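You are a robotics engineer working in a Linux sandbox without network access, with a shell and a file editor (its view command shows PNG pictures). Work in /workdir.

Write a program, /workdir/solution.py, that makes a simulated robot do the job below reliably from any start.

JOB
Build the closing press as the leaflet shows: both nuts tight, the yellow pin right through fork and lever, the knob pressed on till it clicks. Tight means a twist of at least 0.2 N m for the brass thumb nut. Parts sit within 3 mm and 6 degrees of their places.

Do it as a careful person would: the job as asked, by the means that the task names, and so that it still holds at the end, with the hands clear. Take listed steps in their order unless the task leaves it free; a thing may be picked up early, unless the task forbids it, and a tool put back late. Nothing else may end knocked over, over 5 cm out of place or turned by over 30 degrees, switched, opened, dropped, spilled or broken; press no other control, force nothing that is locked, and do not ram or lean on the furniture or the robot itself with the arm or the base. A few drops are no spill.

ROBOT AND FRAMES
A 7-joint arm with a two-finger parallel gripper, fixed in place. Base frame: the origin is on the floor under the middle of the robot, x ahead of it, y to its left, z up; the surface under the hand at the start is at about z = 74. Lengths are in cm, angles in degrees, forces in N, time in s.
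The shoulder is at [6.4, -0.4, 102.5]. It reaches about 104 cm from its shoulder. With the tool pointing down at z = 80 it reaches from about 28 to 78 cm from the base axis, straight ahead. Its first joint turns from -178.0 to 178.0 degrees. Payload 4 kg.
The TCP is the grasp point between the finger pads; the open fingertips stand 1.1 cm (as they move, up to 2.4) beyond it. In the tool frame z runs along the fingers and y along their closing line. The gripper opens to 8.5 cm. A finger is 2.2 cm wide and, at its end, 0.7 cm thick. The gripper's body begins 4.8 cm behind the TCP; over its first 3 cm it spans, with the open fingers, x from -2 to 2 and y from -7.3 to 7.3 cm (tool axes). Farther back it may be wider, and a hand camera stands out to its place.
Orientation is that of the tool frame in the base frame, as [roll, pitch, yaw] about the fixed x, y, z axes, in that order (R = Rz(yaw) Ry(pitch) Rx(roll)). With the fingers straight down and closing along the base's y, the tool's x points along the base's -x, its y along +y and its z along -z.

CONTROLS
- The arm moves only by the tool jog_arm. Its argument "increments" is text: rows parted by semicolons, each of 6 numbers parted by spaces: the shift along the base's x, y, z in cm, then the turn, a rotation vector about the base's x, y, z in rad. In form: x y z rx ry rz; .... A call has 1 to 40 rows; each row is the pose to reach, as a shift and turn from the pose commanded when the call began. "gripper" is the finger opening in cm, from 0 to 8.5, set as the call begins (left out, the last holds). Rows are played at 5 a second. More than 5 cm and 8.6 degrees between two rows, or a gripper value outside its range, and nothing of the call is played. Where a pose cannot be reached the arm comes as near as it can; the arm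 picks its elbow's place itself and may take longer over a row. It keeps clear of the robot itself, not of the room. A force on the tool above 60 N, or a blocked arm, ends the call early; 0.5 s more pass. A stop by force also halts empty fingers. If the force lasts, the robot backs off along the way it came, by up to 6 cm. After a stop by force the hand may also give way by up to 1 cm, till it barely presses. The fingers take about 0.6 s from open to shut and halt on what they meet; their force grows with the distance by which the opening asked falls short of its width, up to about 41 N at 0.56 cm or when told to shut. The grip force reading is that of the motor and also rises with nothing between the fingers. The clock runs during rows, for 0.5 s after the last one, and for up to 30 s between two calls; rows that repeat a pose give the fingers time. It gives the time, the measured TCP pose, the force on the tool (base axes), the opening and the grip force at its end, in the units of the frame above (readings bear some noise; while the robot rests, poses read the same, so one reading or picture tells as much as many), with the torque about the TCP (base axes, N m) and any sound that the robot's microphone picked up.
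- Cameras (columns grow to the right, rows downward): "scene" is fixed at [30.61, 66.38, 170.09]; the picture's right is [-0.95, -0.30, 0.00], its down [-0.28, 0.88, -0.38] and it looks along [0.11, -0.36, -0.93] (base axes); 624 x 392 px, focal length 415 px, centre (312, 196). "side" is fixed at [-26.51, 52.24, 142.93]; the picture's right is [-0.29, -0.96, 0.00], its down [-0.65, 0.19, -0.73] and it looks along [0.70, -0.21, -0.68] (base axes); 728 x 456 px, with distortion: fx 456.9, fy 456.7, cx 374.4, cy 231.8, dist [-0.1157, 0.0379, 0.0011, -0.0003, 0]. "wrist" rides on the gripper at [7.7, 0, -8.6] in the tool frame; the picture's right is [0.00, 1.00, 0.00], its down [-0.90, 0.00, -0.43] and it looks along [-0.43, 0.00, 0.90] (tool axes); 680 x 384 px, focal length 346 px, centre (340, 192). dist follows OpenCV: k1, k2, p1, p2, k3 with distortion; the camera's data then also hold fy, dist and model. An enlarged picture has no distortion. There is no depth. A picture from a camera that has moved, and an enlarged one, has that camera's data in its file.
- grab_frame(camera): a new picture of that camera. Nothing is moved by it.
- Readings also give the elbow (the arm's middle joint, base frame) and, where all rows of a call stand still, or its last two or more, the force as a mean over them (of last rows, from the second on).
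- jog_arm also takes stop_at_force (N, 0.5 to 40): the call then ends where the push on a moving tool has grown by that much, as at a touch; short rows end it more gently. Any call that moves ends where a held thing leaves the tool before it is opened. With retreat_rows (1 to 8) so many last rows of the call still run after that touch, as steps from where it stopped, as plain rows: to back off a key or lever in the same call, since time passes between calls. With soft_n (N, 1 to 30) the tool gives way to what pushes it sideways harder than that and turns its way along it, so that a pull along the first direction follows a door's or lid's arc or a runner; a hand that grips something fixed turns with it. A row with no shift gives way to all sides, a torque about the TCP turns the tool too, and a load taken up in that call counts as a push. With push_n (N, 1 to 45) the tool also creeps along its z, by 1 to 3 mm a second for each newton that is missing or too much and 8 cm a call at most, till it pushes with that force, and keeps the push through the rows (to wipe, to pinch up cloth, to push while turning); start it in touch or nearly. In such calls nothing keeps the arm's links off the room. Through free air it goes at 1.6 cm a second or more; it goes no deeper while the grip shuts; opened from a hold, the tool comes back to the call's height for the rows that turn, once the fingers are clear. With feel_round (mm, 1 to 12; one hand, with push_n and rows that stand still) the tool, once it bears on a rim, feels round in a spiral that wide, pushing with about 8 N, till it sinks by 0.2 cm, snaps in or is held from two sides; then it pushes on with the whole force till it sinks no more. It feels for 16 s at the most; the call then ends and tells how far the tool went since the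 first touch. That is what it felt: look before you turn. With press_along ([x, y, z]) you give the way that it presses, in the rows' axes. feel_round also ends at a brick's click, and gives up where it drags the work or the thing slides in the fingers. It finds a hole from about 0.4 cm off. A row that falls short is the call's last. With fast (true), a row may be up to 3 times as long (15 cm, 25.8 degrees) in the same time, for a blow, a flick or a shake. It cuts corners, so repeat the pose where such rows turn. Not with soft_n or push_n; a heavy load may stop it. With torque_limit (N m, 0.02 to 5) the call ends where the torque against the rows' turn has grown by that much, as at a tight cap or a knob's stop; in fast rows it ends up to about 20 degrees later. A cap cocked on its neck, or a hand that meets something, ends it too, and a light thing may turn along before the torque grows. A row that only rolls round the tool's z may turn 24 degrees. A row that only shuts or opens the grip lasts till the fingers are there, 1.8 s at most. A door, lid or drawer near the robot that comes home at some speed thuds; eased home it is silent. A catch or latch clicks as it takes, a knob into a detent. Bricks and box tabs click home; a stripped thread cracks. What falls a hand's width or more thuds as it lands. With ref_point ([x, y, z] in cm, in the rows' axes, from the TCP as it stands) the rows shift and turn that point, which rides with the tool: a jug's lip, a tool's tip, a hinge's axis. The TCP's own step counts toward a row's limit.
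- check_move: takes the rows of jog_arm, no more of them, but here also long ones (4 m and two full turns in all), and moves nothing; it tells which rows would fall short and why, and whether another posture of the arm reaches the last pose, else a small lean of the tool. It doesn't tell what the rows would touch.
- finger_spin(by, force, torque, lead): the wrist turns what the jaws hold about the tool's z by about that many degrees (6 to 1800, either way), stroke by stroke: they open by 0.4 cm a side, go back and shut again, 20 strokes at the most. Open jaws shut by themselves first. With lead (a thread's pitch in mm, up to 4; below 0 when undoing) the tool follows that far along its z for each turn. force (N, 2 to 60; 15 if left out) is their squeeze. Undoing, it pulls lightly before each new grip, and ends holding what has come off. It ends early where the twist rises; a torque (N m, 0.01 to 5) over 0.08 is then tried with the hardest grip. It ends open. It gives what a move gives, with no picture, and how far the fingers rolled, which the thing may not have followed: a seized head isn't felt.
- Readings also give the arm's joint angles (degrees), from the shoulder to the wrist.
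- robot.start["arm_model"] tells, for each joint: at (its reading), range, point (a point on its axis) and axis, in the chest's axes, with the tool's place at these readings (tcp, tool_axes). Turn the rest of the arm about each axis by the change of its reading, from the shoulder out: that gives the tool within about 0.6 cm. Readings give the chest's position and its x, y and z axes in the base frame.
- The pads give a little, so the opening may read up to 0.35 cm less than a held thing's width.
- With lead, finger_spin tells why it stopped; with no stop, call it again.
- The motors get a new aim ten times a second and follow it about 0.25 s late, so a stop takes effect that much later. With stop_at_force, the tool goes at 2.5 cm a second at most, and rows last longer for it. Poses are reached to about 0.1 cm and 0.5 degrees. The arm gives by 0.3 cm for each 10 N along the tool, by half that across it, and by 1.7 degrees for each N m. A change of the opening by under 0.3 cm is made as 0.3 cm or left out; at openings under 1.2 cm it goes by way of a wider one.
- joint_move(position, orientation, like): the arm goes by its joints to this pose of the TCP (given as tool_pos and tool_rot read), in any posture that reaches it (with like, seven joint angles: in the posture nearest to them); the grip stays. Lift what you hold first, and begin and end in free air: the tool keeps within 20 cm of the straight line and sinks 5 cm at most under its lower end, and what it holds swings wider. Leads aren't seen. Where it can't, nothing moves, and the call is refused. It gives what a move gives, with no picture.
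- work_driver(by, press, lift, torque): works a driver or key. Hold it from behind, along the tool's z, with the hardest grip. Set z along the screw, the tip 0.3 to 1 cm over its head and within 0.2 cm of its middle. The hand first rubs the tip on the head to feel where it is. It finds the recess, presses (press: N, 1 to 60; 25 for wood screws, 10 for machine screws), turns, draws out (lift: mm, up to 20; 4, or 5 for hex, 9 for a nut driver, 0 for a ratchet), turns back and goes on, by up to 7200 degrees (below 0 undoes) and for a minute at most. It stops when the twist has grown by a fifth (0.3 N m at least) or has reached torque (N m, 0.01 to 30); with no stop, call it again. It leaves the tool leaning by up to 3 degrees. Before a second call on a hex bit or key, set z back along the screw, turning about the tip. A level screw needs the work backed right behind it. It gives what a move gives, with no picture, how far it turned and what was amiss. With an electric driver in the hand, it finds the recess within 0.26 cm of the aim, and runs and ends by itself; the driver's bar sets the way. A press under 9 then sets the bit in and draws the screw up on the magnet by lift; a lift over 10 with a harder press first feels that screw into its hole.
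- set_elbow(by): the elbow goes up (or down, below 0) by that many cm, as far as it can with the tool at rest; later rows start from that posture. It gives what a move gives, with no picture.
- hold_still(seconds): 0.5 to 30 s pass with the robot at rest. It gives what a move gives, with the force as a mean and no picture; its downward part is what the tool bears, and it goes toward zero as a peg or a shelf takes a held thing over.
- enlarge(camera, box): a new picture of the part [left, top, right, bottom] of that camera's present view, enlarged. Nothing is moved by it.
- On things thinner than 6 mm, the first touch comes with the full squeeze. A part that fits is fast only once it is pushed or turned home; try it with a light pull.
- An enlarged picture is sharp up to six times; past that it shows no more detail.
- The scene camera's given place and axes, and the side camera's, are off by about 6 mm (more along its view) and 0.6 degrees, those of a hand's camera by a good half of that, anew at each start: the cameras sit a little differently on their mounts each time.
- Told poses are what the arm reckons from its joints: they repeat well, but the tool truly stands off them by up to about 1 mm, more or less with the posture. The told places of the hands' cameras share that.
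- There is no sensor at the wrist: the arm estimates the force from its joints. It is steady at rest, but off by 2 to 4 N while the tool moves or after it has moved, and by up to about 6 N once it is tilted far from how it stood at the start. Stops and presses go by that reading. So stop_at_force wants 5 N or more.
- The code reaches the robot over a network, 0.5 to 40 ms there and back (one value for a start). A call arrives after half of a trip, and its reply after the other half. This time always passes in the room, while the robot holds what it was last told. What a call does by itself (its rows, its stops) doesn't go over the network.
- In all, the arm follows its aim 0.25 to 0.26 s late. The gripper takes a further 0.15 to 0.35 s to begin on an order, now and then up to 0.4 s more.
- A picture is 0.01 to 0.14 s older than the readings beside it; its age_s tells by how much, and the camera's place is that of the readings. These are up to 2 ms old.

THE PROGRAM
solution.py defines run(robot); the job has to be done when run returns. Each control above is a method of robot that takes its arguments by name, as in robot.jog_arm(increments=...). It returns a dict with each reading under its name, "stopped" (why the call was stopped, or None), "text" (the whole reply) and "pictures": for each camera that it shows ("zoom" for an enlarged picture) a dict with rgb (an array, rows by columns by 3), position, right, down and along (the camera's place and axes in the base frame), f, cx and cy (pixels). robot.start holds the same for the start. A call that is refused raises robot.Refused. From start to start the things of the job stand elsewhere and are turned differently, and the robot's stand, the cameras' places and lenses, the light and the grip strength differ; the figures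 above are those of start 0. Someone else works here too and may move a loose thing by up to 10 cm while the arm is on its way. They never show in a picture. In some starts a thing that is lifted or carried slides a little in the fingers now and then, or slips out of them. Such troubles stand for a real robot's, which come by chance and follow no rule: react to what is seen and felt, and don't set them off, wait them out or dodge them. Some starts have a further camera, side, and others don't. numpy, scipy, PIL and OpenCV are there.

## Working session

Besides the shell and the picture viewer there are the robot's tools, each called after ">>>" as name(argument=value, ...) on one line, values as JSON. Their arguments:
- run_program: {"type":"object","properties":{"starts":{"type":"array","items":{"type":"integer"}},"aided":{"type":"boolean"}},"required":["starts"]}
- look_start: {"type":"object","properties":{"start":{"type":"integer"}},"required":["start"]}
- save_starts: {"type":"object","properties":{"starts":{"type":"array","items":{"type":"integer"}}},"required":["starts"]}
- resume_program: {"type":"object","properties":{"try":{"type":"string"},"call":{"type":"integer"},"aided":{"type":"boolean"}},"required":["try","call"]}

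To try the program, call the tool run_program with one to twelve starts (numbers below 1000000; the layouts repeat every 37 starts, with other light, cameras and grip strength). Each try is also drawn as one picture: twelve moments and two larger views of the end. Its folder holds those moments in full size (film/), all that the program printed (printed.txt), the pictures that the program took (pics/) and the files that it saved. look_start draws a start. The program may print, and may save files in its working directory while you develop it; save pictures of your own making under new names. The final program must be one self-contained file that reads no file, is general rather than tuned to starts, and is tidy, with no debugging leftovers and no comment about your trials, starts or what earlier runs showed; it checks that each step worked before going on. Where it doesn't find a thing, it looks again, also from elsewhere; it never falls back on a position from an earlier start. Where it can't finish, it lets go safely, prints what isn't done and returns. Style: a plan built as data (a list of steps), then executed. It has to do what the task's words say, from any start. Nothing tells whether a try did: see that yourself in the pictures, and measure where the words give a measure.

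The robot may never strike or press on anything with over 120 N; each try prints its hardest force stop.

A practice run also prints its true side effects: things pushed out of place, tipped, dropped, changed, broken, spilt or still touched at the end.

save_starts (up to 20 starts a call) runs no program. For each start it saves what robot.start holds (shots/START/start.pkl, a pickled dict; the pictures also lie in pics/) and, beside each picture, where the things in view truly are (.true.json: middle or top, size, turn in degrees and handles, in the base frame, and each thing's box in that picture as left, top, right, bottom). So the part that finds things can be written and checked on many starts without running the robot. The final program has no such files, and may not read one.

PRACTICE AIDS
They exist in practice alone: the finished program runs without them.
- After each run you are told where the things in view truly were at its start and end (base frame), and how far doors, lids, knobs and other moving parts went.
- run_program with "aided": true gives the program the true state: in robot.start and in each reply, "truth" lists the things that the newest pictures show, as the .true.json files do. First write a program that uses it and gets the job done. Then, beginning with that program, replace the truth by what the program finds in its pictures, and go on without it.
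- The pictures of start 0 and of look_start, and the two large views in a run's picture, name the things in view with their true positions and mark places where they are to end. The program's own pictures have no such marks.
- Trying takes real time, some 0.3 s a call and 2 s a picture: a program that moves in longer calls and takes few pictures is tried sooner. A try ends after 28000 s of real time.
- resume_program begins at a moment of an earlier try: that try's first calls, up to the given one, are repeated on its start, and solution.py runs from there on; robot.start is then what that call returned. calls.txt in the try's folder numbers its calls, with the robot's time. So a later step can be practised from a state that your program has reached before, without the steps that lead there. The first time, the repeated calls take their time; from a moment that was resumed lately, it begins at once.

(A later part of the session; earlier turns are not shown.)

```bash
cd /workdir && cat src/60_grip* && cat src/70_build*
```

```text
# ---------------------------------------------------------------- choosing a grip

PLAY = 1.0  # how much wider than a part the fingers open
MARGINS = np.array([0.12, 0.12, 0.15, 0.3, 0.4, 0.4, 0.4, 0.4, 0.4, 0.5])  # the least room round each of hand_blocks
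LEANS, MOST_LEAN = range(-50, 51, 5), 56

# tool: the pose that takes the part; in_hand: the part in the tool frame; seat: the part where it is let go.
Grip = namedtuple('Grip', 'cost tool width in_hand seat')


def lowest(tool, width):
    """The height of the hand's lowest point."""
    ends = hand_blocks(width, width + PLAY)
    ends[:, 1, 0] = -ends[:, 1, 1]
    return tool[2, 3] + (ends * tool[2, :3, None]).min(2).sum(1).min()


def effort(tool, width, obstacles, table):
    """How awkward a tool pose is, with the fingers round a part of that width; inf where it cannot be."""
    if angle_between(tool[:3, 2], -Z) > MOST_LEAN or lowest(tool, width) < table + 0.1 or not reachable(tool):
        return np.inf
    twist, lean = twist_and_lean(tool)
    if abs(twist) > 160:
        return np.inf
    blocks = hand_blocks(width, width + PLAY)
    local = apply(inv(tool), obstacles)
    local[:, 1] = np.abs(local[:, 1])
    outside = np.maximum(blocks[:, None, :, 0] - local, local - blocks[:, None, :, 1]).clip(0)
    room = (np.sqrt(np.einsum('ijk,ijk->ij', outside, outside).min(1, initial=99)) / MARGINS).min()
    if room < 1:
        return np.inf
    stretch = np.linalg.norm(wrist_of(tool))
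    return (np.linalg.norm(lean) + 40 / min(room, 5) + 0.02 * abs(twist) + 0.6 * max(abs(twist) - 120, 0)
            + 2 * max(stretch - FARTHEST + 3, NEAREST + 2 - stretch, 0))


def closings(part, at, axis):
    """The level lines along which the fingers can shut on the part's axis."""
    if part.fold or axis is Z:
        return [s * at[:3, :3] @ axis for s in SIDES if abs(at[2, :3] @ axis) < 0.2]
    if on_end(at):
        return [pose(turn=yaw * Z)[:3, 1] for yaw in range(0, 360, 15)]
    return [s * np.cross(Z, at[:3, 2]) for s in SIDES]


def pinching(point, closing, width, lean=0):
    """The tool pose that has this point between its pads."""
    y = unit(closing * (X + Y))
    tool = np.eye(4)
    tool[:3] = np.column_stack([np.cross(y, -Z), y, -Z, point])
    return tool @ pose(turn=lean * Y) @ pose((PAD_POINT - fingertip(width)) * Z)


def squeezed(part, in_hand, axis):
    """The part in the tool frame once the pads have set it straight."""
    if not part.fold and axis is not Z:
        in_hand = in_hand @ pose(turn=np.degrees(np.arctan2(-in_hand[1, 0], in_hand[1, 1])) * Z)
    across = in_hand[:3, :3] @ axis
    return turned(in_hand, np.degrees(np.cross(across, np.sign(across[1]) * Y)), apply(in_hand, part.middle))


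def holds(thing):
    """All ways to take the thing, the plainest first: (what speaks against it, its pose, the hold, closing, lean)."""
    part, at = thing
    either_end = [at, at @ pose(part.flip * Z, 180 * Y)] if part.flip else [at]
    return sorted(((15 * min(rank, 1) + abs(lean), end, hold, closing, lean)
                   for end in either_end if not part.flip or end[2, 2] > -0.5
                   for rank, hold in enumerate(part.holds)
                   for closing in closings(part, end, hold[1]) for lean in LEANS), key=lambda way: way[0])


def taking(thing, hold, closing, lean, table):
    """The tool pose for that hold, raised a little where the hand would meet what the thing lies on."""
    point, _, width = hold
    tool = pinching(apply(thing.pose, point), closing, width, lean)
    floor = max(table, skin_of([thing])[:, 2].min() - 0.1)
    return shifted(tool, np.clip(floor + 0.16 - lowest(tool, width), 0, 1.3) * Z)


def beside_pads(thing, tool, width):
    """The points of the thing that do not lie between the pads."""
    skin = skin_of([thing])
    return skin[np.abs(apply(inv(tool), skin)[:, 1]) > width / 2 + 0.2]


def best_grip(thing, around, seats, seat_effort, table):
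    """The grip that is least awkward at both ends, or None. seat_effort(tool, width) rates the far end."""
    best, far_end = None, {}
    near = around[np.linalg.norm(around - middle_of(thing), axis=1) < 22]
    for against, at, hold, closing, lean in holds(thing):
        if best and against + 16 > best.cost:
            break
        tool, (_, axis, width) = taking(Thing(thing.part, at), hold, closing, lean, table), hold
        in_hand = squeezed(thing.part, inv(tool) @ at, axis)
        key = tuple(np.round(in_hand, 2).flat)
        if key not in far_end:
            far_end[key] = min((seat_effort(seat @ inv(in_hand), width), k) for k, seat in enumerate(seats))
        cost, index = far_end[key]
        if cost < (best.cost if best else np.inf):
            cost += against - abs(lean) + effort(tool, width, np.vstack([near, beside_pads(thing, tool, width)]), table)
        if cost < (best.cost if best else np.inf):
            best = Grip(cost, tool, width, in_hand, seats[index])
    return best


def best_roll(thing, around, table):
    """The tool poses that roll a thing upright by its handle while it stays on the table, or None."""
    part, at = thing
    if not part.handle or is_usual(thing) or skin_of([thing])[:, 2].max() > table + 2:
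        return None
    turn, (_, axis, width) = unit(np.cross(at[:3, 2], Z)) * off_usual(part, at), part.handle
    stages = [turned(at, share * turn, middle_of(thing)) for share in np.linspace(0, 1, 13)]
    stages = [shifted(p, (table + 0.1 - apply(p, part.skin)[:, 2].min()) * Z) for p in stages]
    best, least = None, np.inf
    for closing, lean in itertools.product(closings(part, at, axis), LEANS):
        tool = taking(thing, part.handle, closing, lean, table)
        path = [tool, *(p @ inv(at) @ tool for p in stages[1:])]
        cost = max(effort(p, width, around, table) for p in path[::6])
        if cost < least:
            best, least = path, cost
    return best


def lifting_cost(thing, around, table):
    """The cost of the least awkward grip, wherever the thing is to go."""
    grip = best_grip(thing, around, [thing.pose], lambda tool, width: 0, table)
    return grip.cost if grip else np.inf


def best_drag(thing, around, table):
    """The tool pose with the shut fingers on the thing's top, and the shift that brings it into the open; or None."""
    skin, middle = skin_of([thing]), middle_of(thing)
    top = np.r_[middle[:2], skin[np.linalg.norm((skin - middle)[:, :2], axis=1) < 1, 2].max()]
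    beside, everything = KDTree(around[around[:, 2] < top[2] + 0.3, :2]), KDTree(around[:, :2])

    def crowding(shift):
        return (0.6 - beside.query((skin + shift)[:, :2])[0]).clip(0).sum()

    def merit(shift):
        reach = np.linalg.norm((middle + shift - SHOULDER_AT)[:2])
        room = everything.query((skin + shift)[:, :2])[0].clip(0, 4)
        return room.min() + room.mean() - 0.2 * np.linalg.norm(shift) - 0.2 * max(abs(reach - 50) - 10, 0)

    shifts, limit = [], 1.1 * crowding(0) + 0.1
    for yaw in range(0, 360, 15):
        line = np.arange(0.5, 6.1, 0.5)[:, None] * pose(turn=yaw * Z)[:3, 0]
        shifts += list(itertools.takewhile(lambda shift: crowding(shift) <= limit, line))[3::2]
    tools = [pinching(top, pose(turn=yaw * Z)[:3, 1], 0, lean) for yaw in range(0, 360, 30) for lean in LEANS[2:-2]]
    tools = [shifted(tool, (top[2] - lowest(tool, 0)) * Z) for tool in tools]
    tools = sorted(((effort(tool, 0, around, table), tool) for tool in tools), key=lambda pair: pair[0])[:30]
    for shift in sorted(shifts, key=merit, reverse=True)[:30]:
        for _, tool in tools:
            if all(effort(shifted(tool, share * shift), 0, around, table) < np.inf for share in (0, 1, 0.3, 0.65)):
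                return tool, shift
    return None
# ---------------------------------------------------------------- building

PITCH = 1.25  # mm, the posts' thread
SPIN_TWISTS = [0.3] * 6 + [0.26] * 4  # N m asked of a nut, spin by spin: less where the pads slip on it
MOST_TWIST = 0.55
ATTEMPTS = 12
AWKWARD = 65  # the cost, at one end of a carry, above which a grip is better avoided
TOUCH, FIRM = 7, 12  # N: where a guarded move ends, in free air and in a fit


def variants(part, seat, round_step=15):
    """The poses in which the part fills its seat equally well."""
    return [seat @ pose(turn=turn * Z) for turn in np.arange(0, 360, 360 / part.fold if part.fold else round_step)]


def sits_at(found, seated, play):
    off = np.linalg.norm(middle_of(found) - middle_of(seated))
    return off < 0.25 + 0.1 * play and gap(found.pose, seated.pose)[1] < 5


def assembled(frame, steps):
    """The base and the parts of these steps, each in its place."""
    things = [Thing(BASE, frame)]
    for step in steps:
        host = next(thing for thing in things if thing.part is step.host)
        things.append(Thing(step.part, host.pose @ step.seat))
    return things


class Builder:
    """Carries out a plan.

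    held: the part in the fingers, with its pose in the tool frame; touched: the parts that the fingers have been at.
    shunned: where the camera stood in grips that came to nothing; the next grip has to keep it elsewhere.
    hemmed_in: how often the fingers have found no room at the part since their last grip.
    """

    def __init__(self, robot, plan):
        self.hand = Hand(robot)
        self.bench = Bench(self.hand)
        self.plan, self.shifted_for, self.touched = plan, set(), set()
        self.held, self.taken_from = None, None
        self.shunned, self.hemmed_in = deque(maxlen=2), 0

    @property
    def table(self):
        return self.bench.frame[2, 3]

    @property
    def steps_left(self):
        return self.plan[max(len(self.bench.built) - 1, 0):]

    def press_before(self, step):
        return assembled(self.bench.frame, itertools.takewhile(lambda other: other is not step, self.plan))

    def host(self, step):
        return next(thing for thing in self.press_before(step) if thing.part is step.host)

    def carried(self):
        return Thing(self.held.part, self.hand.tool @ self.held.pose)

    def in_the_way(self, but=None):
        """What may hide things from the hand's camera."""
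        things = [thing for thing in self.bench.built if thing.part is not but]
        return [self.hand.fingers(), *(body_of(thing) for thing in things)]

    # ---- fetching

    def prepare(self):
        """Finds the base and the parts, and moves those away that the growing press would wall in."""
        bench = self.bench
        bench.find_base()
        views = bench.survey([step.part for step in self.plan])
        for part, step in {step.part: step for step in self.plan}.items():
            for thing in [t for t in bench.loose if t.part is part and gap(t.pose, bench.frame)[0] < 17]:
                self.keep_in_reach(step, thing, bench.obstacles(views, thing))

    def keep_in_reach(self, step, thing, around):
        """Shifts a part till it can be gripped with the press built up to its step."""
        press = self.press_before(step)
        for _ in range(4):
            if lifting_cost(thing, np.vstack([around, skin_of(press), shade_of(press)]), self.table) < AWKWARD:
                return
            try:
                self.bench.hint = thing
                if self.shift(step, *self.find(step.part)):
                    return
            except Trouble:
                self.recover()
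            thing, around = self.find(step.part)

    def find(self, part):
        thing, around = self.bench.find(part, [step.part for step in self.steps_left])
        if part is KNOB and part in self.touched:
            thing = self.bench.loose[0] = self.sight_bore(thing, around)
        if self.hemmed_in > 1:
            around = self.bench.firm_only(around, thing)
        return thing, np.vstack([around, *self.shunned])

    def sight_bore(self, knob, around):
        """The knob, turned as it lies. Its bore hardly shows from above, so the hand goes round it, low down."""
        hand, middle, width, views = self.hand, middle_of(knob), 2 * KNOB_RADIUS, []
        for side in range(0, 360, 60):
            for lean, yaw in itertools.product((-25, -12, 0), (side, side - 15, side + 15)):
                tool = pinching(middle, pose(turn=yaw * Z)[:3, 1], width, lean) @ pose(-3.5 * Z)
                if effort(tool, width, around, self.table) < np.inf:
                    hand.travel(tool, gripper=width + PLAY)
                    views.append(hand.close_up(skin_of([knob]), 1))
                    break
        return Thing(KNOB, pose(middle, knob_turn(views, knob.pose)) @ pose(-KNOB.middle))

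    def grip_for_seat(self, step, thing, around):
        if thing.part is KNOB and not is_usual(thing):
            return None
        host, press = self.host(step).pose, skin_of(self.press_before(step))

        def seat_effort(tool, width):
            sight = 0 if step.camera is None else 15 * (1 - tool[:3, 0] @ host[:3, :3] @ step.camera)
            return effort(shifted(tool, step.drop * Z), width, press, self.table) + sight

        return best_grip(thing, around, variants(step.part, host @ step.seat), seat_effort, self.table)

    def fetch(self, step):
        """Ends with the part in the fingers, held so that it can go in. Gives its seat, in the host's frame."""
        for _ in range(5):
            thing, around = self.find(step.part)
            grip = self.grip_for_seat(step, thing, around)
            if grip and (grip.cost < 2 * AWKWARD or step.name in self.shifted_for):
                self.take(thing, grip)
                return inv(self.host(step).pose) @ grip.seat
            self.shift(step, thing, around)
        raise Trouble(f'the {step.part.name} cannot be gripped for its seat')

    def shift(self, step, thing, around):
        """Rolls an awkward part upright, carries it to a free place or drags it. Tells whether it was carried."""
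        self.shifted_for.add(step.name)
        if path := best_roll(thing, around, self.table):
            self.roll(thing, path)
            return False
        if lifting_cost(thing, around, self.table) < np.inf:
            for place, there in self.bench.clearings(thing.part):
                if grip := self.grip_for_clearing(step, thing, around, place, there):
                    self.take(thing, grip)
                    self.set_down(grip.seat)
                    return True
        self.drag(thing, around)
        return False

    def grip_for_clearing(self, step, thing, around, place, there):
        """A grip that lays the part on a free place: as near to its usual rest as can be, and ready to be taken on."""
        part, nearer = thing.part, []

        def seat_effort(tool, width):
            return effort(shifted(tool, 0.1 * Z), width, there, self.table) + abs(twist_and_lean(tool)[1][1])

        def grip_for(places, lying=thing, beside=around):
            seats = [seat for at in places for seat in variants(part, at, 180)]
            return best_grip(lying, beside, seats, seat_effort, self.table) if seats else None
< truncated lines 314-331 >
...re. Gives the pose, put right for what it sees."""
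        hand, part = self.hand, thing.part
        rise = (min(skin_of([thing])[:, 2].max() - lowest(tool, width), 3) + 1.8) * Z
        hand.travel(shifted(tool, rise), gripper=width and width + PLAY)
        view, others = hand.close_up(skin_of([thing]), 1.2), self.in_the_way()
        turn = 0 if on_end(thing.pose) and not part.fold else 2
        fit = better(*(fit_body([view], body_of(thing), spread, others, pivot=pose(middle_of(thing)))
                       for spread in ((0.15, 0.15, 0, 0, 0, turn), (0.45, 0.45, 0.1, 0, 0, 2 * turn))), part)
        if fit.score + min(colour_share([view], Body(part.solids, fit.pose), others), 0.35) < 0.68:
            raise Trouble(f'the {part.name} is no longer where it was')
        tool = fit.pose @ inv(thing.pose) @ tool
        hand.move(shifted(tool, rise))
        self.touched.add(part)
        return tool

    def drag(self, thing, around):
        """Slides a part over the table with the shut fingers pressed on its top."""
        hand, bench = self.hand, self.bench
        bench.loose = [other for other in bench.loose if other is not thing] + [thing]
        way = best_drag(thing, around, self.table)
        if not way:
            self.hemmed_in += 1
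            raise Trouble(f'the fingers have no room at the {thing.part.name}')
        tool, shift = self.hover(thing, way[0], 0), way[1]
        hand.move(shifted(tool, -0.5 * Z), step=0.2, stop_at_force=TOUCH)
        hand.move(shifted(hand.aim, -0.35 * Z), step=0.2)
        hand.move(shifted(hand.aim, shift), step=0.25, stop_at_force=FIRM)
        bench.hint = bench.loose[-1] = Thing(thing.part, shifted(thing.pose, (hand.tool - tool)[:3, 3] * (X + Y)))
        self.let_go()

    def pinch(self, thing, tool, width):
        """Shuts the fingers on the thing. Gives the tool pose, put right for where the thing was last seen."""
        self.shunned.append(apply(tool @ WRIST_CAMERA, -Z))
        hand, tool = self.hand, self.hover(thing, tool, width)
        if not hand.move(tool, step=0.5, stop_at_force=TOUCH):
            raise Trouble(f'the fingers met something on the way to the {thing.part.name}')
        hand.grip(0)
        if not -0.45 < hand.opening - width < 0.2:
            hand.grip(width + PLAY)
            raise Trouble(f'the fingers missed the {thing.part.name}')
        self.bench.loose = [other for other in self.bench.loose if other is not thing]
        self.shunned, self.hemmed_in = deque(maxlen=2), 0
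        return tool

    def roll(self, thing, path):
        hand, width = self.hand, thing.part.handle[2]
        error = self.pinch(thing, path[0], width) @ inv(path[0])
        self.bench.hint = Thing(thing.part, error @ path[-1] @ inv(path[0]) @ thing.pose)
        hand.jog([error @ p for a, b in zip(path, path[1:]) for p in (blend(a, b, 0.5), b)])
        hand.grip(width + PLAY)
        self.let_go(-hand.aim[:3, 2])

    def take(self, thing, grip):
        hand, tool = self.hand, self.pinch(thing, grip.tool, grip.width)
        self.held, self.taken_from = Thing(thing.part, grip.in_hand), tool @ grip.in_hand
        hand.holding, hand.sounds = hand.opening, ''
        hand.move(shifted(hand.aim, 1.5 * Z), step=0.8)
        self.check_hold((0.15, 0.04, 0.04, 1.5, 0.8, 1))

    def check_hold(self, expected=(0.02, 0.02, 0.02, 0.3, 0.3, 0.3)):
        """Measures how the part sits in the fingers."""
        hand, part = self.hand, self.held.part
        body = body_of(self.carried())
        view = hand.close_up(body.skin())
        pivot = hand.tool @ pose((fingertip(hand.holding) - PAD_POINT) * Z)
        fits = (fit_body([view], body, spread, self.in_the_way(), pivot=pivot)
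                for spread in (expected, (0.4, 0.04, 0.4, 5, 10, 3)))
        self.held = Thing(part, inv(hand.tool) @ better(*fits, part).pose)

    def set_down(self, at):
        hand, part = self.hand, self.held.part
        hand.travel(shifted(at @ inv(self.held.pose), 2.5 * Z))
        self.check_hold()
        tool = at @ inv(self.held.pose)
        hand.move(shifted(tool, 1.2 * Z))
        hand.move(shifted(tool, -0.05 * Z), step=0.2, stop_at_force=TOUCH)
        self.bench.hint = Thing(part, at)
        self.bench.loose.append(self.bench.hint)
        self.let_go(-tool[:3, 2])

    def let_go(self, way=Z):
        """Opens the fingers if they hold something, and draws them away."""
        hand = self.hand
        width, self.held, hand.holding = hand.holding, None, None
        if width:
            hand.grip(min(width + PLAY, WIDE_OPEN))
        hand.move(shifted(hand.aim, 2.5 * way), step=1)

    def recover(self):
        """Gets the hand empty and free after a mishap."""
        if self.held and not self.hand.has_lost_hold():
            with contextlib.suppress(Trouble):
                return self.set_down(self.taken_from)
        if self.held:
            part, at = self.held.part, middle_of(self.carried())
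            self.bench.hint = Thing(part, pose([*at[:2], self.table]) @ part.rests[0])
        self.let_go()

    # ---- fitting

    def host_in(self, view, step, slack, others):
        """The host's pose as that view shows it, past these other bodies."""
        host, spread = self.host(step), (slack, slack, slack, step.play / 2, 0, 0.4 + step.play)
        fit = fit_body([view], body_of(host), spread, others, pivot=host.pose)
        return fit.pose if fit.score > 0.5 else host.pose

    def sight_host(self, step, thing):
        """The host's pose as the hand's camera sees it from here, past the thing that is being fitted."""
        view = self.hand.close_up(body_of(self.host(step)).skin())
        return self.host_in(view, step, 0.1, [*self.in_the_way(but=step.host), body_of(thing)])

    def line_up(self, step, seat):
        """Brings the part just short of where it enters. Gives the tool pose that has it home, and the way out."""
        hand, host = self.hand, self.host(step).pose
        out = (host @ seat)[:3, 2]
        hand.reach(shifted(host @ seat @ inv(self.held.pose), (step.entry + 1.2) * out))
        self.check_hold()
        home = self.sight_host(step, self.carried()) @ seat @ inv(self.held.pose)
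        hand.move(shifted(home, (step.entry + 0.8) * out))
        hand.move(shifted(home, (step.entry + 0.3) * out), step=0.25, stop_at_force=TOUCH)
        return home, out

    def advance(self, home, out, until, force=TOUCH, step=0.12):
        """Goes along the axis, at the most till `until` is left. Gives what is left to go."""
        hand = self.hand
        hand.move(shifted(hand.aim, (until - (hand.aim - home)[:3, 3] @ out) * out), step=step, stop_at_force=force)
        return (hand.tool - home)[:3, 3] @ out

    def work_in(self, home, out, until):
        """Goes in till `until` is left, feeling its way where the part catches. Gives what is left to go."""
        left = self.advance(home, out, until - 0.15)
        for _ in range(3):
            if left < until + 0.15:
                break
            self.hand.bear(-out, 8, 5, feel_round=3)
            left = self.advance(home, out, until - 0.15, FIRM)
        return left

    def insert(self, step, seat):
        """Slides the held part in and lets go of it. Where it sticks, it is drawn back and lined up anew."""
        for _ in range(3):
            home, out = self.line_up(step, seat)
            if self.work_in(home, out, step.drop) < step.drop + 0.4:
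                return self.let_go()
            if self.advance(home, out, step.entry + 1.2, 2 * FIRM, 0.3) < step.entry:
                self.let_go()
                break
        raise Trouble(f'the {step.part.name} sticks')

    def come_to(self, step, seat, height, width, clear):
        """Brings the empty hand upright to `clear` short of a point on the seated part's axis, that far from its foot.

        Gives the tool pose that has the point between pads of that width, and the way out.
        """
        hand, host = self.hand, self.host(step).pose
        out = (host @ seat)[:3, 2]
        tools = [pinching(apply(host @ seat, height * Z), side * host[:3, 1], width) for side in SIDES]
        tool = min(tools, key=lambda tool: abs(twist_and_lean(tool)[0] - 20))
        hand.reach(shifted(tool, clear * out), gripper=width and width + PLAY)
        home = self.sight_host(step, Thing(step.part, host @ seat)) @ inv(host) @ tool
        hand.move(shifted(home, clear * out))
        return home, out

    def screw_tight(self, step, seat, short):
        """Spins the nut down. It is tight when the twist asked for has come twice, with hard strokes in between."""
        hand, reached = self.hand, 0
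        home, out = self.come_to(step, seat, 1.25, 2.65, 3.5)
        left = self.advance(home, out, max(short - 0.1, 0), step=0.5)
        for twist in SPIN_TWISTS:
            reply = hand.call('finger_spin', by=800, lead=PITCH, torque=twist)
            left = max(left - reply['fingers rolled'] / 3600 * PITCH, 0)
            hand.unwind(shifted(home, left * out))
            if reply['stopped'] and 'twist' not in reply['stopped']:
                raise Trouble(f"the nut would not turn ({reply['stopped']})")
            reached += bool(reply['stopped'])
            if reached == 2:
                return self.let_go()
            if reached:
                self.wring()
        raise Trouble('the nut does not come tight')

    def wring(self):
        """Turns the nut between the open fingers by a few slow strokes, hard gripped."""
        hand, start, opening = self.hand, self.hand.aim, self.hand.opening
        for _ in range(3):
            hand.grip(0)
            hand.jog([start @ pose(turn=angle * Z) for angle in range(3, 28, 3)], torque_limit=MOST_TWIST)
            hand.grip(opening)
            hand.move(start)

    def push_home(self, step, seat, short):
        home, out = self.come_to(step, seat, 4.9, 0, short + 1.5)
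        left = self.advance(home, out, -1, 15, 0.2)
        self.advance(home, out, left + 0.6, 2 * FIRM, 0.3)

    def press_on(self, step, seat, short):
        home, out = self.come_to(step, seat, 3.3, 0, short + 2.3)
        for force in (22, 30, 38):
            self.advance(home, out, -3, force, 0.15)
            self.advance(home, out, 1.2, 40, 0.3)
            if 'snap' in self.hand.sounds or 'click' in self.hand.sounds:
                return
        raise Trouble('the knob has not clicked')

    def inspect(self, step, seat):
        """Looks at the seat from two sides. Gives the part as it sits there or short of there, or None."""
        bench, host = self.bench, self.host(step)
        seated = Thing(step.part, host.pose @ seat)
        side = np.sign(self.hand.reply['joint angles'][6]) or 1
        views = [bench.look(middle_of(seated), side * 70, 26, 30 * s * X - 28 * Y, gripper=WIDE_OPEN) for s in SIDES]
        others = [body_of(thing) for thing in (seated, *bench.built) if thing.part is not step.host]
        for view in views:
            view.pose = host.pose @ inv(self.host_in(view, step, 0.2, others)) @ view.pose
        best, others = Fit(None, 0.5, 0), [body_of(thing) for thing in bench.built]
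        for short in np.arange(0, step.entry + 0.5, 0.8):
            at = seated.pose @ pose(short * Z)
            fit = fit_body(views, Body(step.part.solids, at), (0.15, 0.15, 0.4, 3, 3, 3 * bool(step.part.fold)),
                           others, pivot=at @ pose(step.part.middle))
            if fit.score > best.score + 0.05 and colour_share(views, Body(step.part.solids, fit.pose), others) > 0.25:
                best = fit
            if best.score > 0.75:
                break
        return Thing(step.part, best.pose) if best.count else None

    def do(self, step):
        """Carries a step through, going back as far as a mishap makes it needful."""
        seat, secured = None, False
        for _ in range(ATTEMPTS):
            try:
                if seat is None:
                    seat = self.fetch(step)
                    self.insert(step, seat)
                seated, found = Thing(step.part, self.host(step).pose @ seat), self.inspect(step, seat)
                if found and step.secure and not secured:
                    step.secure(self, step, seat, (found.pose - seated.pose)[:3, 3] @ seated.pose[:3, 2])
                    secured, found = True, self.inspect(step, seat)
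                if found and sits_at(found, seated, step.play):
                    self.bench.hint = None
                    return self.bench.built.append(seated)
                secured = False
                if not (found and step.secure):
                    seat, self.bench.hint = None, found or self.bench.hint or seated
            except (Trouble, self.hand.robot.Refused):
                self.recover()
        raise GiveUp(f'the {step.part.name} does not go into its place')


# seat: the part's pose in the frame of its host; entry: how far it travels from where it enters to its seat;
# drop: how far short of its seat it is let go; secure: what the empty hand does to it then;
# camera: the side, in the host's frame, from which the seat shows best; play: degrees that the host can turn.
Step = namedtuple('Step', 'name part host seat entry drop secure camera play', defaults=(0, None, None, 0))

PLAN = [
    Step('die into the pocket', DIE, BASE, pose((0, 0, 0.8)), 0.8),
    Step('left spring', SPRING, BASE, pose((-POST_X, 0, PLATE)), 11.1, drop=1.6),
    Step('right spring', SPRING, BASE, pose((POST_X, 0, PLATE)), 11.1, drop=1.6),
    Step('ram bar onto the posts', RAM, BASE, pose((0, 0, 6.1)), 6.6),
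    Step('punch into the ram bar', PUNCH, RAM, pose((0, 0, -1.4)), 2.8, drop=0.3),
    Step('left spacer', SPACER, BASE, pose((-POST_X, 0, 7.5)), 5.2),
    Step('right spacer', SPACER, BASE, pose((POST_X, 0, 7.5)), 5.2),
    Step('bridge onto the posts', BRIDGE, BASE, pose((0, 0, 9.6)), 3.1),
    Step('left thumb nut', NUT, BASE, pose((-POST_X, 0, 11)), 1.7, drop=0.85, secure=Builder.screw_tight),
    Step('right thumb nut', NUT, BASE, pose((POST_X, 0, 11)), 1.7, drop=0.85, secure=Builder.screw_tight),
    Step('push rod into the bridge', ROD, BRIDGE, pose((0, 0, -1.1)), 2.5),
    Step('lever into the fork', LEVER, BRIDGE, pose((0, 4, 2.8)), 2.2, camera=Y),
    Step('pin through fork and lever', PIN, BRIDGE, pose((-1.2, 4, 3.8), 90 * Y), 2.6,
         secure=Builder.push_home, camera=X),
    Step('knob onto the lever', KNOB, LEVER, pose((0, -10.85, 1.4)), 1.3,
         drop=0.5, secure=Builder.press_on, camera=Y, play=2),
]


def run(robot):
    builder = Builder(robot, PLAN)
    try:
        builder.prepare()
        for step in PLAN:
            builder.do(step)
    except (GiveUp, Trouble, robot.Refused) as reason:
        print(f'Stopped: {reason}. Not done:', ', '.join(step.name for step in builder.steps_left))
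        with contextlib.suppress(Trouble, robot.Refused):
            builder.recover()
    with contextlib.suppress(Trouble, robot.Refused):
        builder.hand.unfold()
```

```bash
cd /workdir && cat src/20_models* && cat src/40_hand*
```

```text
# ---------------------------------------------------------------- the hand

WRIST_CAMERA = np.array([[0, -0.9026, -0.4305, 7.68], [1, 0, 0, 0], [0, -0.4305, 0.9026, -8.55], [0, 0, 0, 1]])
PICTURE, FOCAL = np.array([680, 384]), 346
WIDE_OPEN = 8.5
PAD_POINT = 0.8  # a part is held this far behind the fingertips


def fingertip(opening):
    """How far the fingertips stand beyond the TCP."""
    return 2.39 - 0.985 * (5.715 - np.sqrt(5.715 ** 2 - (opening / 2 - 0.55) ** 2))


def pads(opening):
    tip, corner, solids = fingertip(opening), 0.52, []
    for side in (-1, 1):
        y = (side * (opening / 2 + 0.018), side * (opening / 2 + 0.678))
        solids += [box(1.1, y, (tip - 3.75, tip - corner)), box(1.1 - corner, y, (tip - corner, tip))]
        solids += [drum(corner, y, at=(s * (1.1 - corner), tip - corner), axis=1) for s in (-1, 1)]
    return solids


def hand_blocks(shut, opening):
    """The room that the hand takes between two openings: spans of x, |y| and z in the tool frame."""
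    tip, inner, outer = fingertip(shut), shut / 2, opening / 2
    return np.array([
        [(-0.8, 0.8), (inner, outer + 0.7), (tip - 3.75, tip)],
        [(-1.1, 1.1), (inner, outer + 0.7), (tip - 3.75, tip - 0.3)],
        [(-0.7, 0.7), (inner, outer + 1.3), (tip - 4, tip - 0.5)],
        [(-1.9, 1.9), (inner, outer + 2.9), (-5, tip - 3.75)],
        [(-2, 2), (-1, outer + 3.2), (-6.3, -4.8)],
        [(-2, 2), (-1, 5.6 + 0.4 * outer), (-10, -6.3)],
        [(-3.75, 3.75), (-1, 3.75), (-14, -8.3)],
        [(-5.5, -3.2), (-1, 1.6), (-12, -8.3)],
        [(6.7, 9.4), (-1, 1.4), (-13.5, -8.2)],
        [(-4.7, 7.6), (-1, 4.7), (-35, -13.5)]])


# ---------------------------------------------------------------- the kit

PLATE, SHOULDER, POST_TOP, POST_X = 1.6, 9.45, 12.68, 5.5
KNOB_RADIUS, KNOB_FLAT = 1.4, 1.15  # the knob is a ball, cut flat that far from its middle and bored there
SIDES = (-1, 1)


def slab(x, y, z, corner, colour):
    """A bar with its upright edges chamfered."""
    (x0, x1), (y0, y1) = span_of(x), span_of(y)
    return prism([(x0, y0 + corner), (x0 + corner, y0), (x1 - corner, y0), (x1, y0 + corner),
                  (x1, y1 - corner), (x1 - corner, y1), (x0 + corner, y1), (x0, y1 - corner)], z, colour)


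class Part:
    """A part of the kit, drawn upright with its foot at z = 0.

    fold: how often the shape repeats in a turn about its z (0: it is round); flip: its height, if either end may be up.
    holds: where it can be gripped, the best first: the point between the pads, the closing axis and the width there.
    turns: the ways in which it can lie on the table, the usual one first.
    tips: slanted ways to set it down, on the way to a better one.
    handle: a hold that is too weak to carry it, but serves to roll it upright.
    """

    def __init__(self, name, solids, fold, holds=(), turns=(0 * Z,), tips=(), flip=None, handle=None):
        self.name, self.solids, self.fold, self.flip = name, solids, fold, flip
        self.holds, self.handle = holds, handle
        self.skin = np.vstack([solid.skin() for solid in solids if not solid.hole])
        self.middle = (self.skin.min(0) + self.skin.max(0)) / 2
        self.rests = [self.resting(pose(turn=turn)) if turn.any() else pose() for turn in turns]
        self.tips = [self.resting(pose(turn=turn)) for turn in tips]

    def resting(self, turn):
        return shifted(turn, -apply(turn, self.middle) * (X + Y) - apply(turn, self.skin)[:, 2].min() * Z)


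BASE = Part('base', [
    box(7.8, 4.51, (0, PLATE), 'steel'),
    box(2.3, 1.6, (PLATE - 0.6, PLATE), hole=True, drawn=False),
    *(solid for s in SIDES for solid in (
        box((7.8 * s, 10 * s), 1.2, (0, 0.6), 'steel'),
        drum(0.59, (PLATE, SHOULDER), at=(POST_X * s, 0)),
        drum(0.4, (SHOULDER, POST_TOP - 0.15), at=(POST_X * s, 0), drawn=False),
        drum(0.29, (POST_TOP - 0.15, POST_TOP), at=(POST_X * s, 0))))],
    2)
DIE = Part('die', [
    box(2.2, 1.5, (0, 2.2), 'brass'), box(1.25, 0.43, (1.7, 2.2), hole=True)],
    2, [((0, 0, 2), Y, 3), ((0, 0, 2), X, 4.4), ((0, 0, 1.1), Y, 3), ((0, 0, 1.1), X, 4.4)],
    [0 * Z, 90 * X, 90 * Y, 180 * X], [40 * X, 45 * Y, 115 * X])
SPRING = Part('spring', [
    drum(0.87, (0.25, 4.2), 'grey', coils=12, error=0.12), drum(0.69, (0.25, 4.2), hole=True)],
    0, [((0, 0, 3.7), Y, 1.76), ((0, 0, 2.5), Y, 1.76)], [0 * Z, 90 * Y], flip=4.45)
RAM = Part('ram bar', [
    slab(7, 1.5, (0, 1.4), 0.2, 'steel'), drum(0.6, (0, 1.4), hole=True),
    *(drum(0.72, (0, 1.4), at=(POST_X * s, 0), hole=True) for s in SIDES)],
    2, [*(((x, 0, 1), Y, 3) for x in (0, -2, 2)), *(((0, s, 0.7), Z, 1.4) for s in SIDES)],
    [0 * Z, 90 * X], [45 * X, 135 * X], flip=1.4)
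PUNCH = Part('punch', [
    drum(0.5, (0.05, 2.8), 'black'), drum(1.0, (2.8, 3.73), 'black'), drum(0.93, (3.7, 3.8), 'black')],
    0, [((0, 0, 3.55), Y, 2), ((0, 0, 2.8), Y, 2), ((0, 0, 1.3), Y, 1), ((0, 0, 0.5), Y, 1), ((0, 0, 1.9), Z, 3.8)],
    [0 * Z, 80 * Y, 180 * Y], [120 * Y])
SPACER = Part('spacer', [
    *bevelled(1.3, (0, 2.1), 'red', 0.04), drum(0.745, (0, 2.1), hole=True)],
    0, [((0, 0, 1.3), Y, 2.6), ((0, 0, 2), Y, 2.6), ((0, 0, 1.05), Z, 2.1)], [0 * Z, 90 * Y], flip=2.1)
BRIDGE = Part('bridge', [
    slab(7, (-2.1, 1.5), (0, 1.4), 0.2, 'blue'), box(1.5, (1.5, 5.6), (0, 1.4), 'blue'),
    box((-1.5, -0.655), (2.7, 5.6), (1.4, 5), 'blue'), box((0.655, 1.4), (2.7, 5.6), (1.4, 5), 'blue'),
    box(0.655, (5.05, 5.6), (1.4, 4.6), 'blue'), box(0.655, (3.8, 5.05), (1.4, 2.8), 'blue', drawn=False),
    drum(0.5, (0.9, 1.4), at=(4, 3.8), axis=0, hole=True),
    drum(0.73, (0, 1.4), hole=True), *(drum(0.53, (0, 1.4), at=(POST_X * s, 0), hole=True) for s in SIDES)],
    1, [((-0.05, 3.9, 3), X, 2.9), *(((3 * s, -0.3, 1), Y, 3.6) for s in SIDES)],
    [0 * Z, 143 * X, 90 * X, -90 * X], [45 * X])
NUT = Part('thumb nut', [
    drum(1.31, (0.5, 1.5), 'brass'), drum(0.8, (0, 0.5), 'brass'), drum(0.425, (0, 1.5), hole=True)],
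    0, [((0, 0, 1.25), Y, 2.65), ((0, 0, 1.7), Y, 2.65), ((0, 0, 0.75), Z, 1.5)],
    [0 * Z, 45 * Y, 90 * Y, 180 * Y])
ROD = Part('push rod', [
    drum(0.597, (0.11, 3.79), 'steel'), drum(0.51, (0, 3.9), 'steel')],
    0, [((0, 0, 3.5), Y, 1.2), ((0, 0, 2), Y, 1.2), ((0, 0, 1.95), Z, 3.9)], [0 * Z, 90 * Y], flip=3.9)
LEVER = Part('lever', [
    prism([(-5.42, 0), (0.6, 0), (1, 0.4), (1, 1.6), (0.6, 2), (-4.62, 2), (-5.42, 1.5)], 0.6, 'steel', axis=0),
    drum(0.29, (-10.3, -5.42), at=(0, 1.05), axis=1), drum(0.69, (0.63, 1.4), 'steel', at=(0, -10.85)),
    drum(0.31, (1.4, 2.7), at=(0, -10.85)), drum(0.55, 0.6, at=(0, 1), axis=0, hole=True)],
    1, [*(((0, y, 1.15), X, 1.2) for y in (-3.4, -4.6, -1.8)), ((0, -3.2, 1), Z, 2)],
    [0 * Z, 90 * Y, -90 * Y], handle=((0, -10.85, 2.55), Y, 0.62))
PIN = Part('pin', [
    *bevelled(0.7, (2.6, 3.8), 'brass'), drum(0.395, (0.4, 2.6), rims=False), drum(0.2, (-0.02, 0))],
    0, [*(((0, 0, z), Y, 1.4) for z in (4.05, 3.2, 2.3)), ((0, 0, 1.3), Y, 0.8), ((0, 0, 1.9), Z, 3.8)],
    [83 * Y, 115 * Y, 180 * Y])
KNOB = Part('knob', [
    ball(KNOB_RADIUS, (0, 0, 1.1), 'black')],
    0, [((0, 0, 1.25), Y, 2.78)], tips=[77 * Y, 112 * Y, 137 * Y])
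RACK = Part('rack', [
    slab(2.02, (-6.2, 2.06), (0, 2.3), 0.15, 'wood'), box(2.02, (2.06, 6.24), (0, 0.45), 'wood'),
    box((-1.81, 0.23), (3.43, 5.88), (0.45, 1.77), 'wood'),
    drum(0.54, (0, 2.3), at=(0, -4.18), hole=True), drum(0.64, (0, 2.3), hole=True)],
    1)
PLAINEST_FIRST = [BRIDGE, RACK, RAM, DIE, SPACER, NUT, KNOB, LEVER, PIN, PUNCH, ROD, SPRING]
# ---------------------------------------------------------------- the arm

class Trouble(Exception):
    """A step did not go as it should."""


class GiveUp(Exception):
    """The job cannot be finished."""


SHOULDER_AT = np.array([6.0, 0.0, 102.5])
UPPER_ARM, FOREARM, WRIST_TO_TCP = 42.1, 31.4, 30.95
NEAREST, FARTHEST, WRIST_BEND = 26.5, 71.5, 110
FREE_PACE, CARRY_PACE = 4.5, 2.5  # cm a row
DOWN = pose(turn=180 * X)  # fingers down, the camera toward +x


def azimuth(point):
    return np.degrees(np.arctan2(*(point - SHOULDER_AT)[1::-1]))


def tool_pose(at, twist, lean=(0, 0, 0)):
    """Twist 0 has the camera away from the robot; the lean is a turn in axes that look away from the robot."""
    return pose(at, azimuth(at) * Z) @ pose(turn=lean) @ pose(turn=twist * Z) @ DOWN


def twist_and_lean(tool):
    local = pose(turn=-azimuth(tool[:3, 3]) * Z) @ tool @ DOWN
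    lean = unit(np.cross(Z, local[:3, 2])) * angle_between(Z, local[:3, 2])
    return yaw_of(pose(turn=-lean) @ local), lean


def wrist_of(tool):
    return tool[:3, 3] - WRIST_TO_TCP * tool[:3, 2] - SHOULDER_AT


def reachable(tool):
    """Whether the arm reaches this pose with its elbow up and with room left in its joints."""
    wrist = wrist_of(tool)
    span = np.linalg.norm(wrist)
    if not NEAREST <= span <= FARTHEST:
        return False
    along = (span ** 2 + UPPER_ARM ** 2 - FOREARM ** 2) / (2 * span)
    up = unit(Z - unit(wrist) * unit(wrist)[2])
    elbow = along * unit(wrist) + np.sqrt(UPPER_ARM ** 2 - along ** 2) * up
    return angle_between(wrist - elbow, tool[:3, 2]) <= WRIST_BEND


def eased(tool):
    """The pose, shifted toward the robot and straightened as far as the arm needs."""
    twist, lean = twist_and_lean(tool)
    for share in np.linspace(1, 0, 21):
        easier = tool_pose(tool[:3, 3], twist, share * lean)
        wrist = wrist_of(easier)
        excess = np.linalg.norm(wrist[:2]) - np.sqrt(FARTHEST ** 2 - wrist[2] ** 2) + 0.01
        easier = shifted(easier, -max(excess, 0) * unit(wrist * (X + Y)))
        if reachable(easier):
            break
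    return easier


def plain_posture(tool):
    """Rough joint angles for the pose with the elbow up, and swung away from the mast on the stand's left."""
    bearing = azimuth(tool[:3, 3])
    away = max(bearing - 60, 0)
    return [float(angle) for angle in (bearing - 0.7 * away, 25, -away, 70, 0, 90, twist_and_lean(tool)[0])]


class Hand:
    """The robot's moves and pictures, in poses. `holding` is the width of what the fingers are to keep hold of."""

    def __init__(self, robot):
        self.robot, self.mount, self.grey = robot, np.eye(4), None
        self.ceiling = robot.start['tool_pos'][2]
        self.holding, self.sounds = None, ''
        self.note(robot.start)
        self.aim = self.tool

    def note(self, reply):
        self.reply, self.opening = reply, reply['width']
        self.sounds += str(reply.get('heard') or '')
        self.tool = pose(reply['tool_pos'])
        self.tool[:3, :3] = Rotation.from_euler('xyz', reply['tool_rot'], degrees=True).as_matrix()

    def call(self, name, **arguments):
        """A control that moves the arm by its own lights."""
        self.note(getattr(self.robot, name)(**arguments))
        self.aim = self.tool
        return self.reply

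    def jog(self, path, **options):
        """Plays the poses as rows. Tells whether the last one was reached."""
        while path:
            count = sum(1 for _ in itertools.takewhile(lambda p: gap(p, self.aim)[1] < 165, path[:40]))
            rows, path = path[:count], path[count:]
            start = self.aim
            steps = [[*(p - start)[:3, 3], *np.radians(turn_of(p @ inv(start)))] for p in rows]
            text = '; '.join(' '.join(f'{value:.5f}' for value in step) for step in steps)
            self.note(self.robot.jog_arm(increments=text, **options))
            distance, angle = gap(self.tool, rows[-1])
            if self.reply['stopped'] or distance > 1.2 or angle > 4:
                line = [blend(a, b, t) for a, b in zip([start, *rows], rows) for t in np.linspace(0, 1, 21)]
                nearest = min(line, key=lambda p: gap(p, self.tool)[0])
                self.aim = nearest if np.all(np.less(gap(nearest, self.tool), (0.3, 1.5))) else self.tool
            else:
                self.aim = rows[-1]
            if self.has_lost_hold():
                raise Trouble('the part slipped out of the fingers')
            if self.aim is not rows[-1]:
                return False
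        return True

    def has_lost_hold(self):
        return self.holding is not None and self.opening < self.holding - 0.45

    def line(self, start, goal, step=4.0):
        distance, angle = gap(start, goal)
        count = int(max(distance / step, angle / 7.5)) + 1
        return [blend(start, goal, (k + 1) / count) for k in range(count)]

    def move(self, goal, step=4.0, **options):
        return self.jog(self.line(self.aim, goal, step), **options)

    def aloft(self, tool, extra=0):
        """The pose, raised to the travelling level or that much over it."""
        return eased(shifted(tool, max(self.ceiling + extra - tool[2, 3], 0) * Z))

    def route(self, goal):
        """Up to the travelling level, round the robot and down again, the wrist never turning over its stop."""
        ends = [self.aloft(self.aim), self.aloft(goal)]
        polar = []
        for end in ends:
            at, (twist, lean) = end[:3, 3], twist_and_lean(end)
            polar.append(np.r_[azimuth(at), np.linalg.norm((at - SHOULDER_AT)[:2]), at[2], twist, lean])
        polar[0][3] -= 360 * np.round((polar[0][3] - self.reply['joint angles'][6]) / 360)
        marks = [ends[0]]
        for share in np.linspace(0, 1, 13)[1:]:
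            bearing, radius, z, twist, *lean = polar[0] + share * (polar[1] - polar[0])
            at = SHOULDER_AT * (X + Y) + apply(pose(turn=bearing * Z), [radius, 0, z])
            marks.append(eased(tool_pose(at, twist, lean)))
        marks = [self.aim, *marks, goal]
        fine = [p for a, b in zip(marks, marks[1:]) for p in self.line(a, b, 0.5)]
        path, pace = [self.aim], CARRY_PACE if self.holding else FREE_PACE
        for here, ahead in zip(fine, fine[1:]):
            room = np.clip(0.8 + 0.7 * min(gap(here, self.aim)[0], gap(here, goal)[0]), 0, pace)
            if np.any(np.greater(gap(path[-1], ahead), (room, 8.2))):
                path.append(here)
        return [*path[1:], goal]

    def travel(self, goal, **options):
        """Goes there through free air. Where the arm halts to keep clear of its own stand, it goes on by its joints."""
        for tries_left in (2, 1, 0):
            if self.jog(self.route(goal), **options):
                break
            why = self.reply['stopped'] or 'out of reach'
            if not tries_left or self.reply['stopped'] and "robot's body" not in why:
                raise Trouble(f'the arm did not get through ({why})')
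            self.move(self.aloft(self.aim))
            self.swing(goal if tries_left == 1 else self.aim)
        self.aim = blend(self.aim, self.tool, 0.3 if np.all(np.less(gap(self.aim, self.tool), (0.2, 0.8))) else 1)

    def reach(self, goal, **options):
        """Goes straight to a pose that is close by, and through free air to any other."""
        distance, angle = gap(self.aim, goal)
        go = self.move if distance < 3 and angle < 8 else self.travel
        go(goal, **options)

    def swing(self, tool):
        """Goes by the joints to high over that pose, into the plain posture."""
        goal = self.aloft(tool, 6)
        angles = Rotation.from_matrix(goal[:3, :3]).as_euler('xyz', degrees=True).tolist()
        with contextlib.suppress(self.robot.Refused):
            self.call('joint_move', position=goal[:3, 3].tolist(), orientation=angles, like=plain_posture(goal))

    def unfold(self):
        """Rises and takes the plain posture, with the wrist well away from its stops."""
        at = SHOULDER_AT * (X + Y) + apply(pose(turn=azimuth(self.aim[:3, 3]) * Z), [46, 0, self.ceiling])
        self.travel(tool_pose(at, np.clip(self.reply['joint angles'][6], -100, 100)), gripper=WIDE_OPEN)
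        if abs(self.reply['joint angles'][2]) > 40:
            self.swing(self.aim)

    def lift_elbow(self):
        if not plain_posture(self.aim)[2] - 30 < self.reply['joint angles'][2] < 30:
            self.call('set_elbow', by=10)

    def bear(self, way, force, rows, **options):
        """Pushes that way with a steady force while the tool is free to give."""
        self.jog([self.aim] * rows, push_n=force, press_along=way.tolist(), **options)
        self.aim = self.tool if self.reply['stopped'] else shifted(self.tool, 0.03 * force * way)

    def unwind(self, goal):
        """Back to that pose after a spin, the way that the wrist came."""
        rough = twist_and_lean(goal)[0] - self.reply['joint angles'][6]
        half_way = turned(goal, -(rough + wrap(yaw_of(goal @ inv(self.aim)) - rough)) / 2 * Z)
        self.jog(self.line(self.aim, half_way) + self.line(half_way, goal))

    def grip(self, opening):
        self.jog([self.aim] * 4, gripper=float(opening))

    def fingers(self):
        """The hand as a body, for what it hides."""
        blocks = hand_blocks(self.opening, self.opening)[2:4]
        backs = [box(x, (s * (y[0] + 0.3), s * y[1]), z) for x, y, z in blocks for s in SIDES]
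        return Body(pads(self.opening) + backs, self.tool)

    def picture(self, box):
        reply = self.robot.enlarge(camera='wrist', box=[float(edge) for edge in box])
        return View(reply['pictures']['zoom'], self.mount, self.grey)

    def close_up(self, points, margin=0.7):
        """A picture enlarged to hold these points and a margin (cm) round them."""
        p = apply(inv(self.tool @ WRIST_CAMERA @ self.mount), points)
        depth = np.maximum(p[:, 2:], 1)
        low, high = (np.clip(pick(FOCAL * (p[:, :2] + s * margin) / depth, axis=0) + PICTURE / 2, 0, PICTURE)
                     for pick, s in ((np.min, -1), (np.max, 1)))
        half = PICTURE / 2 * max(*(high - low) / PICTURE, 0.3)
        middle = np.clip((low + high) / 2, half, PICTURE - half)
        return self.picture(np.round([*(middle - half), *(middle + half)]))
```

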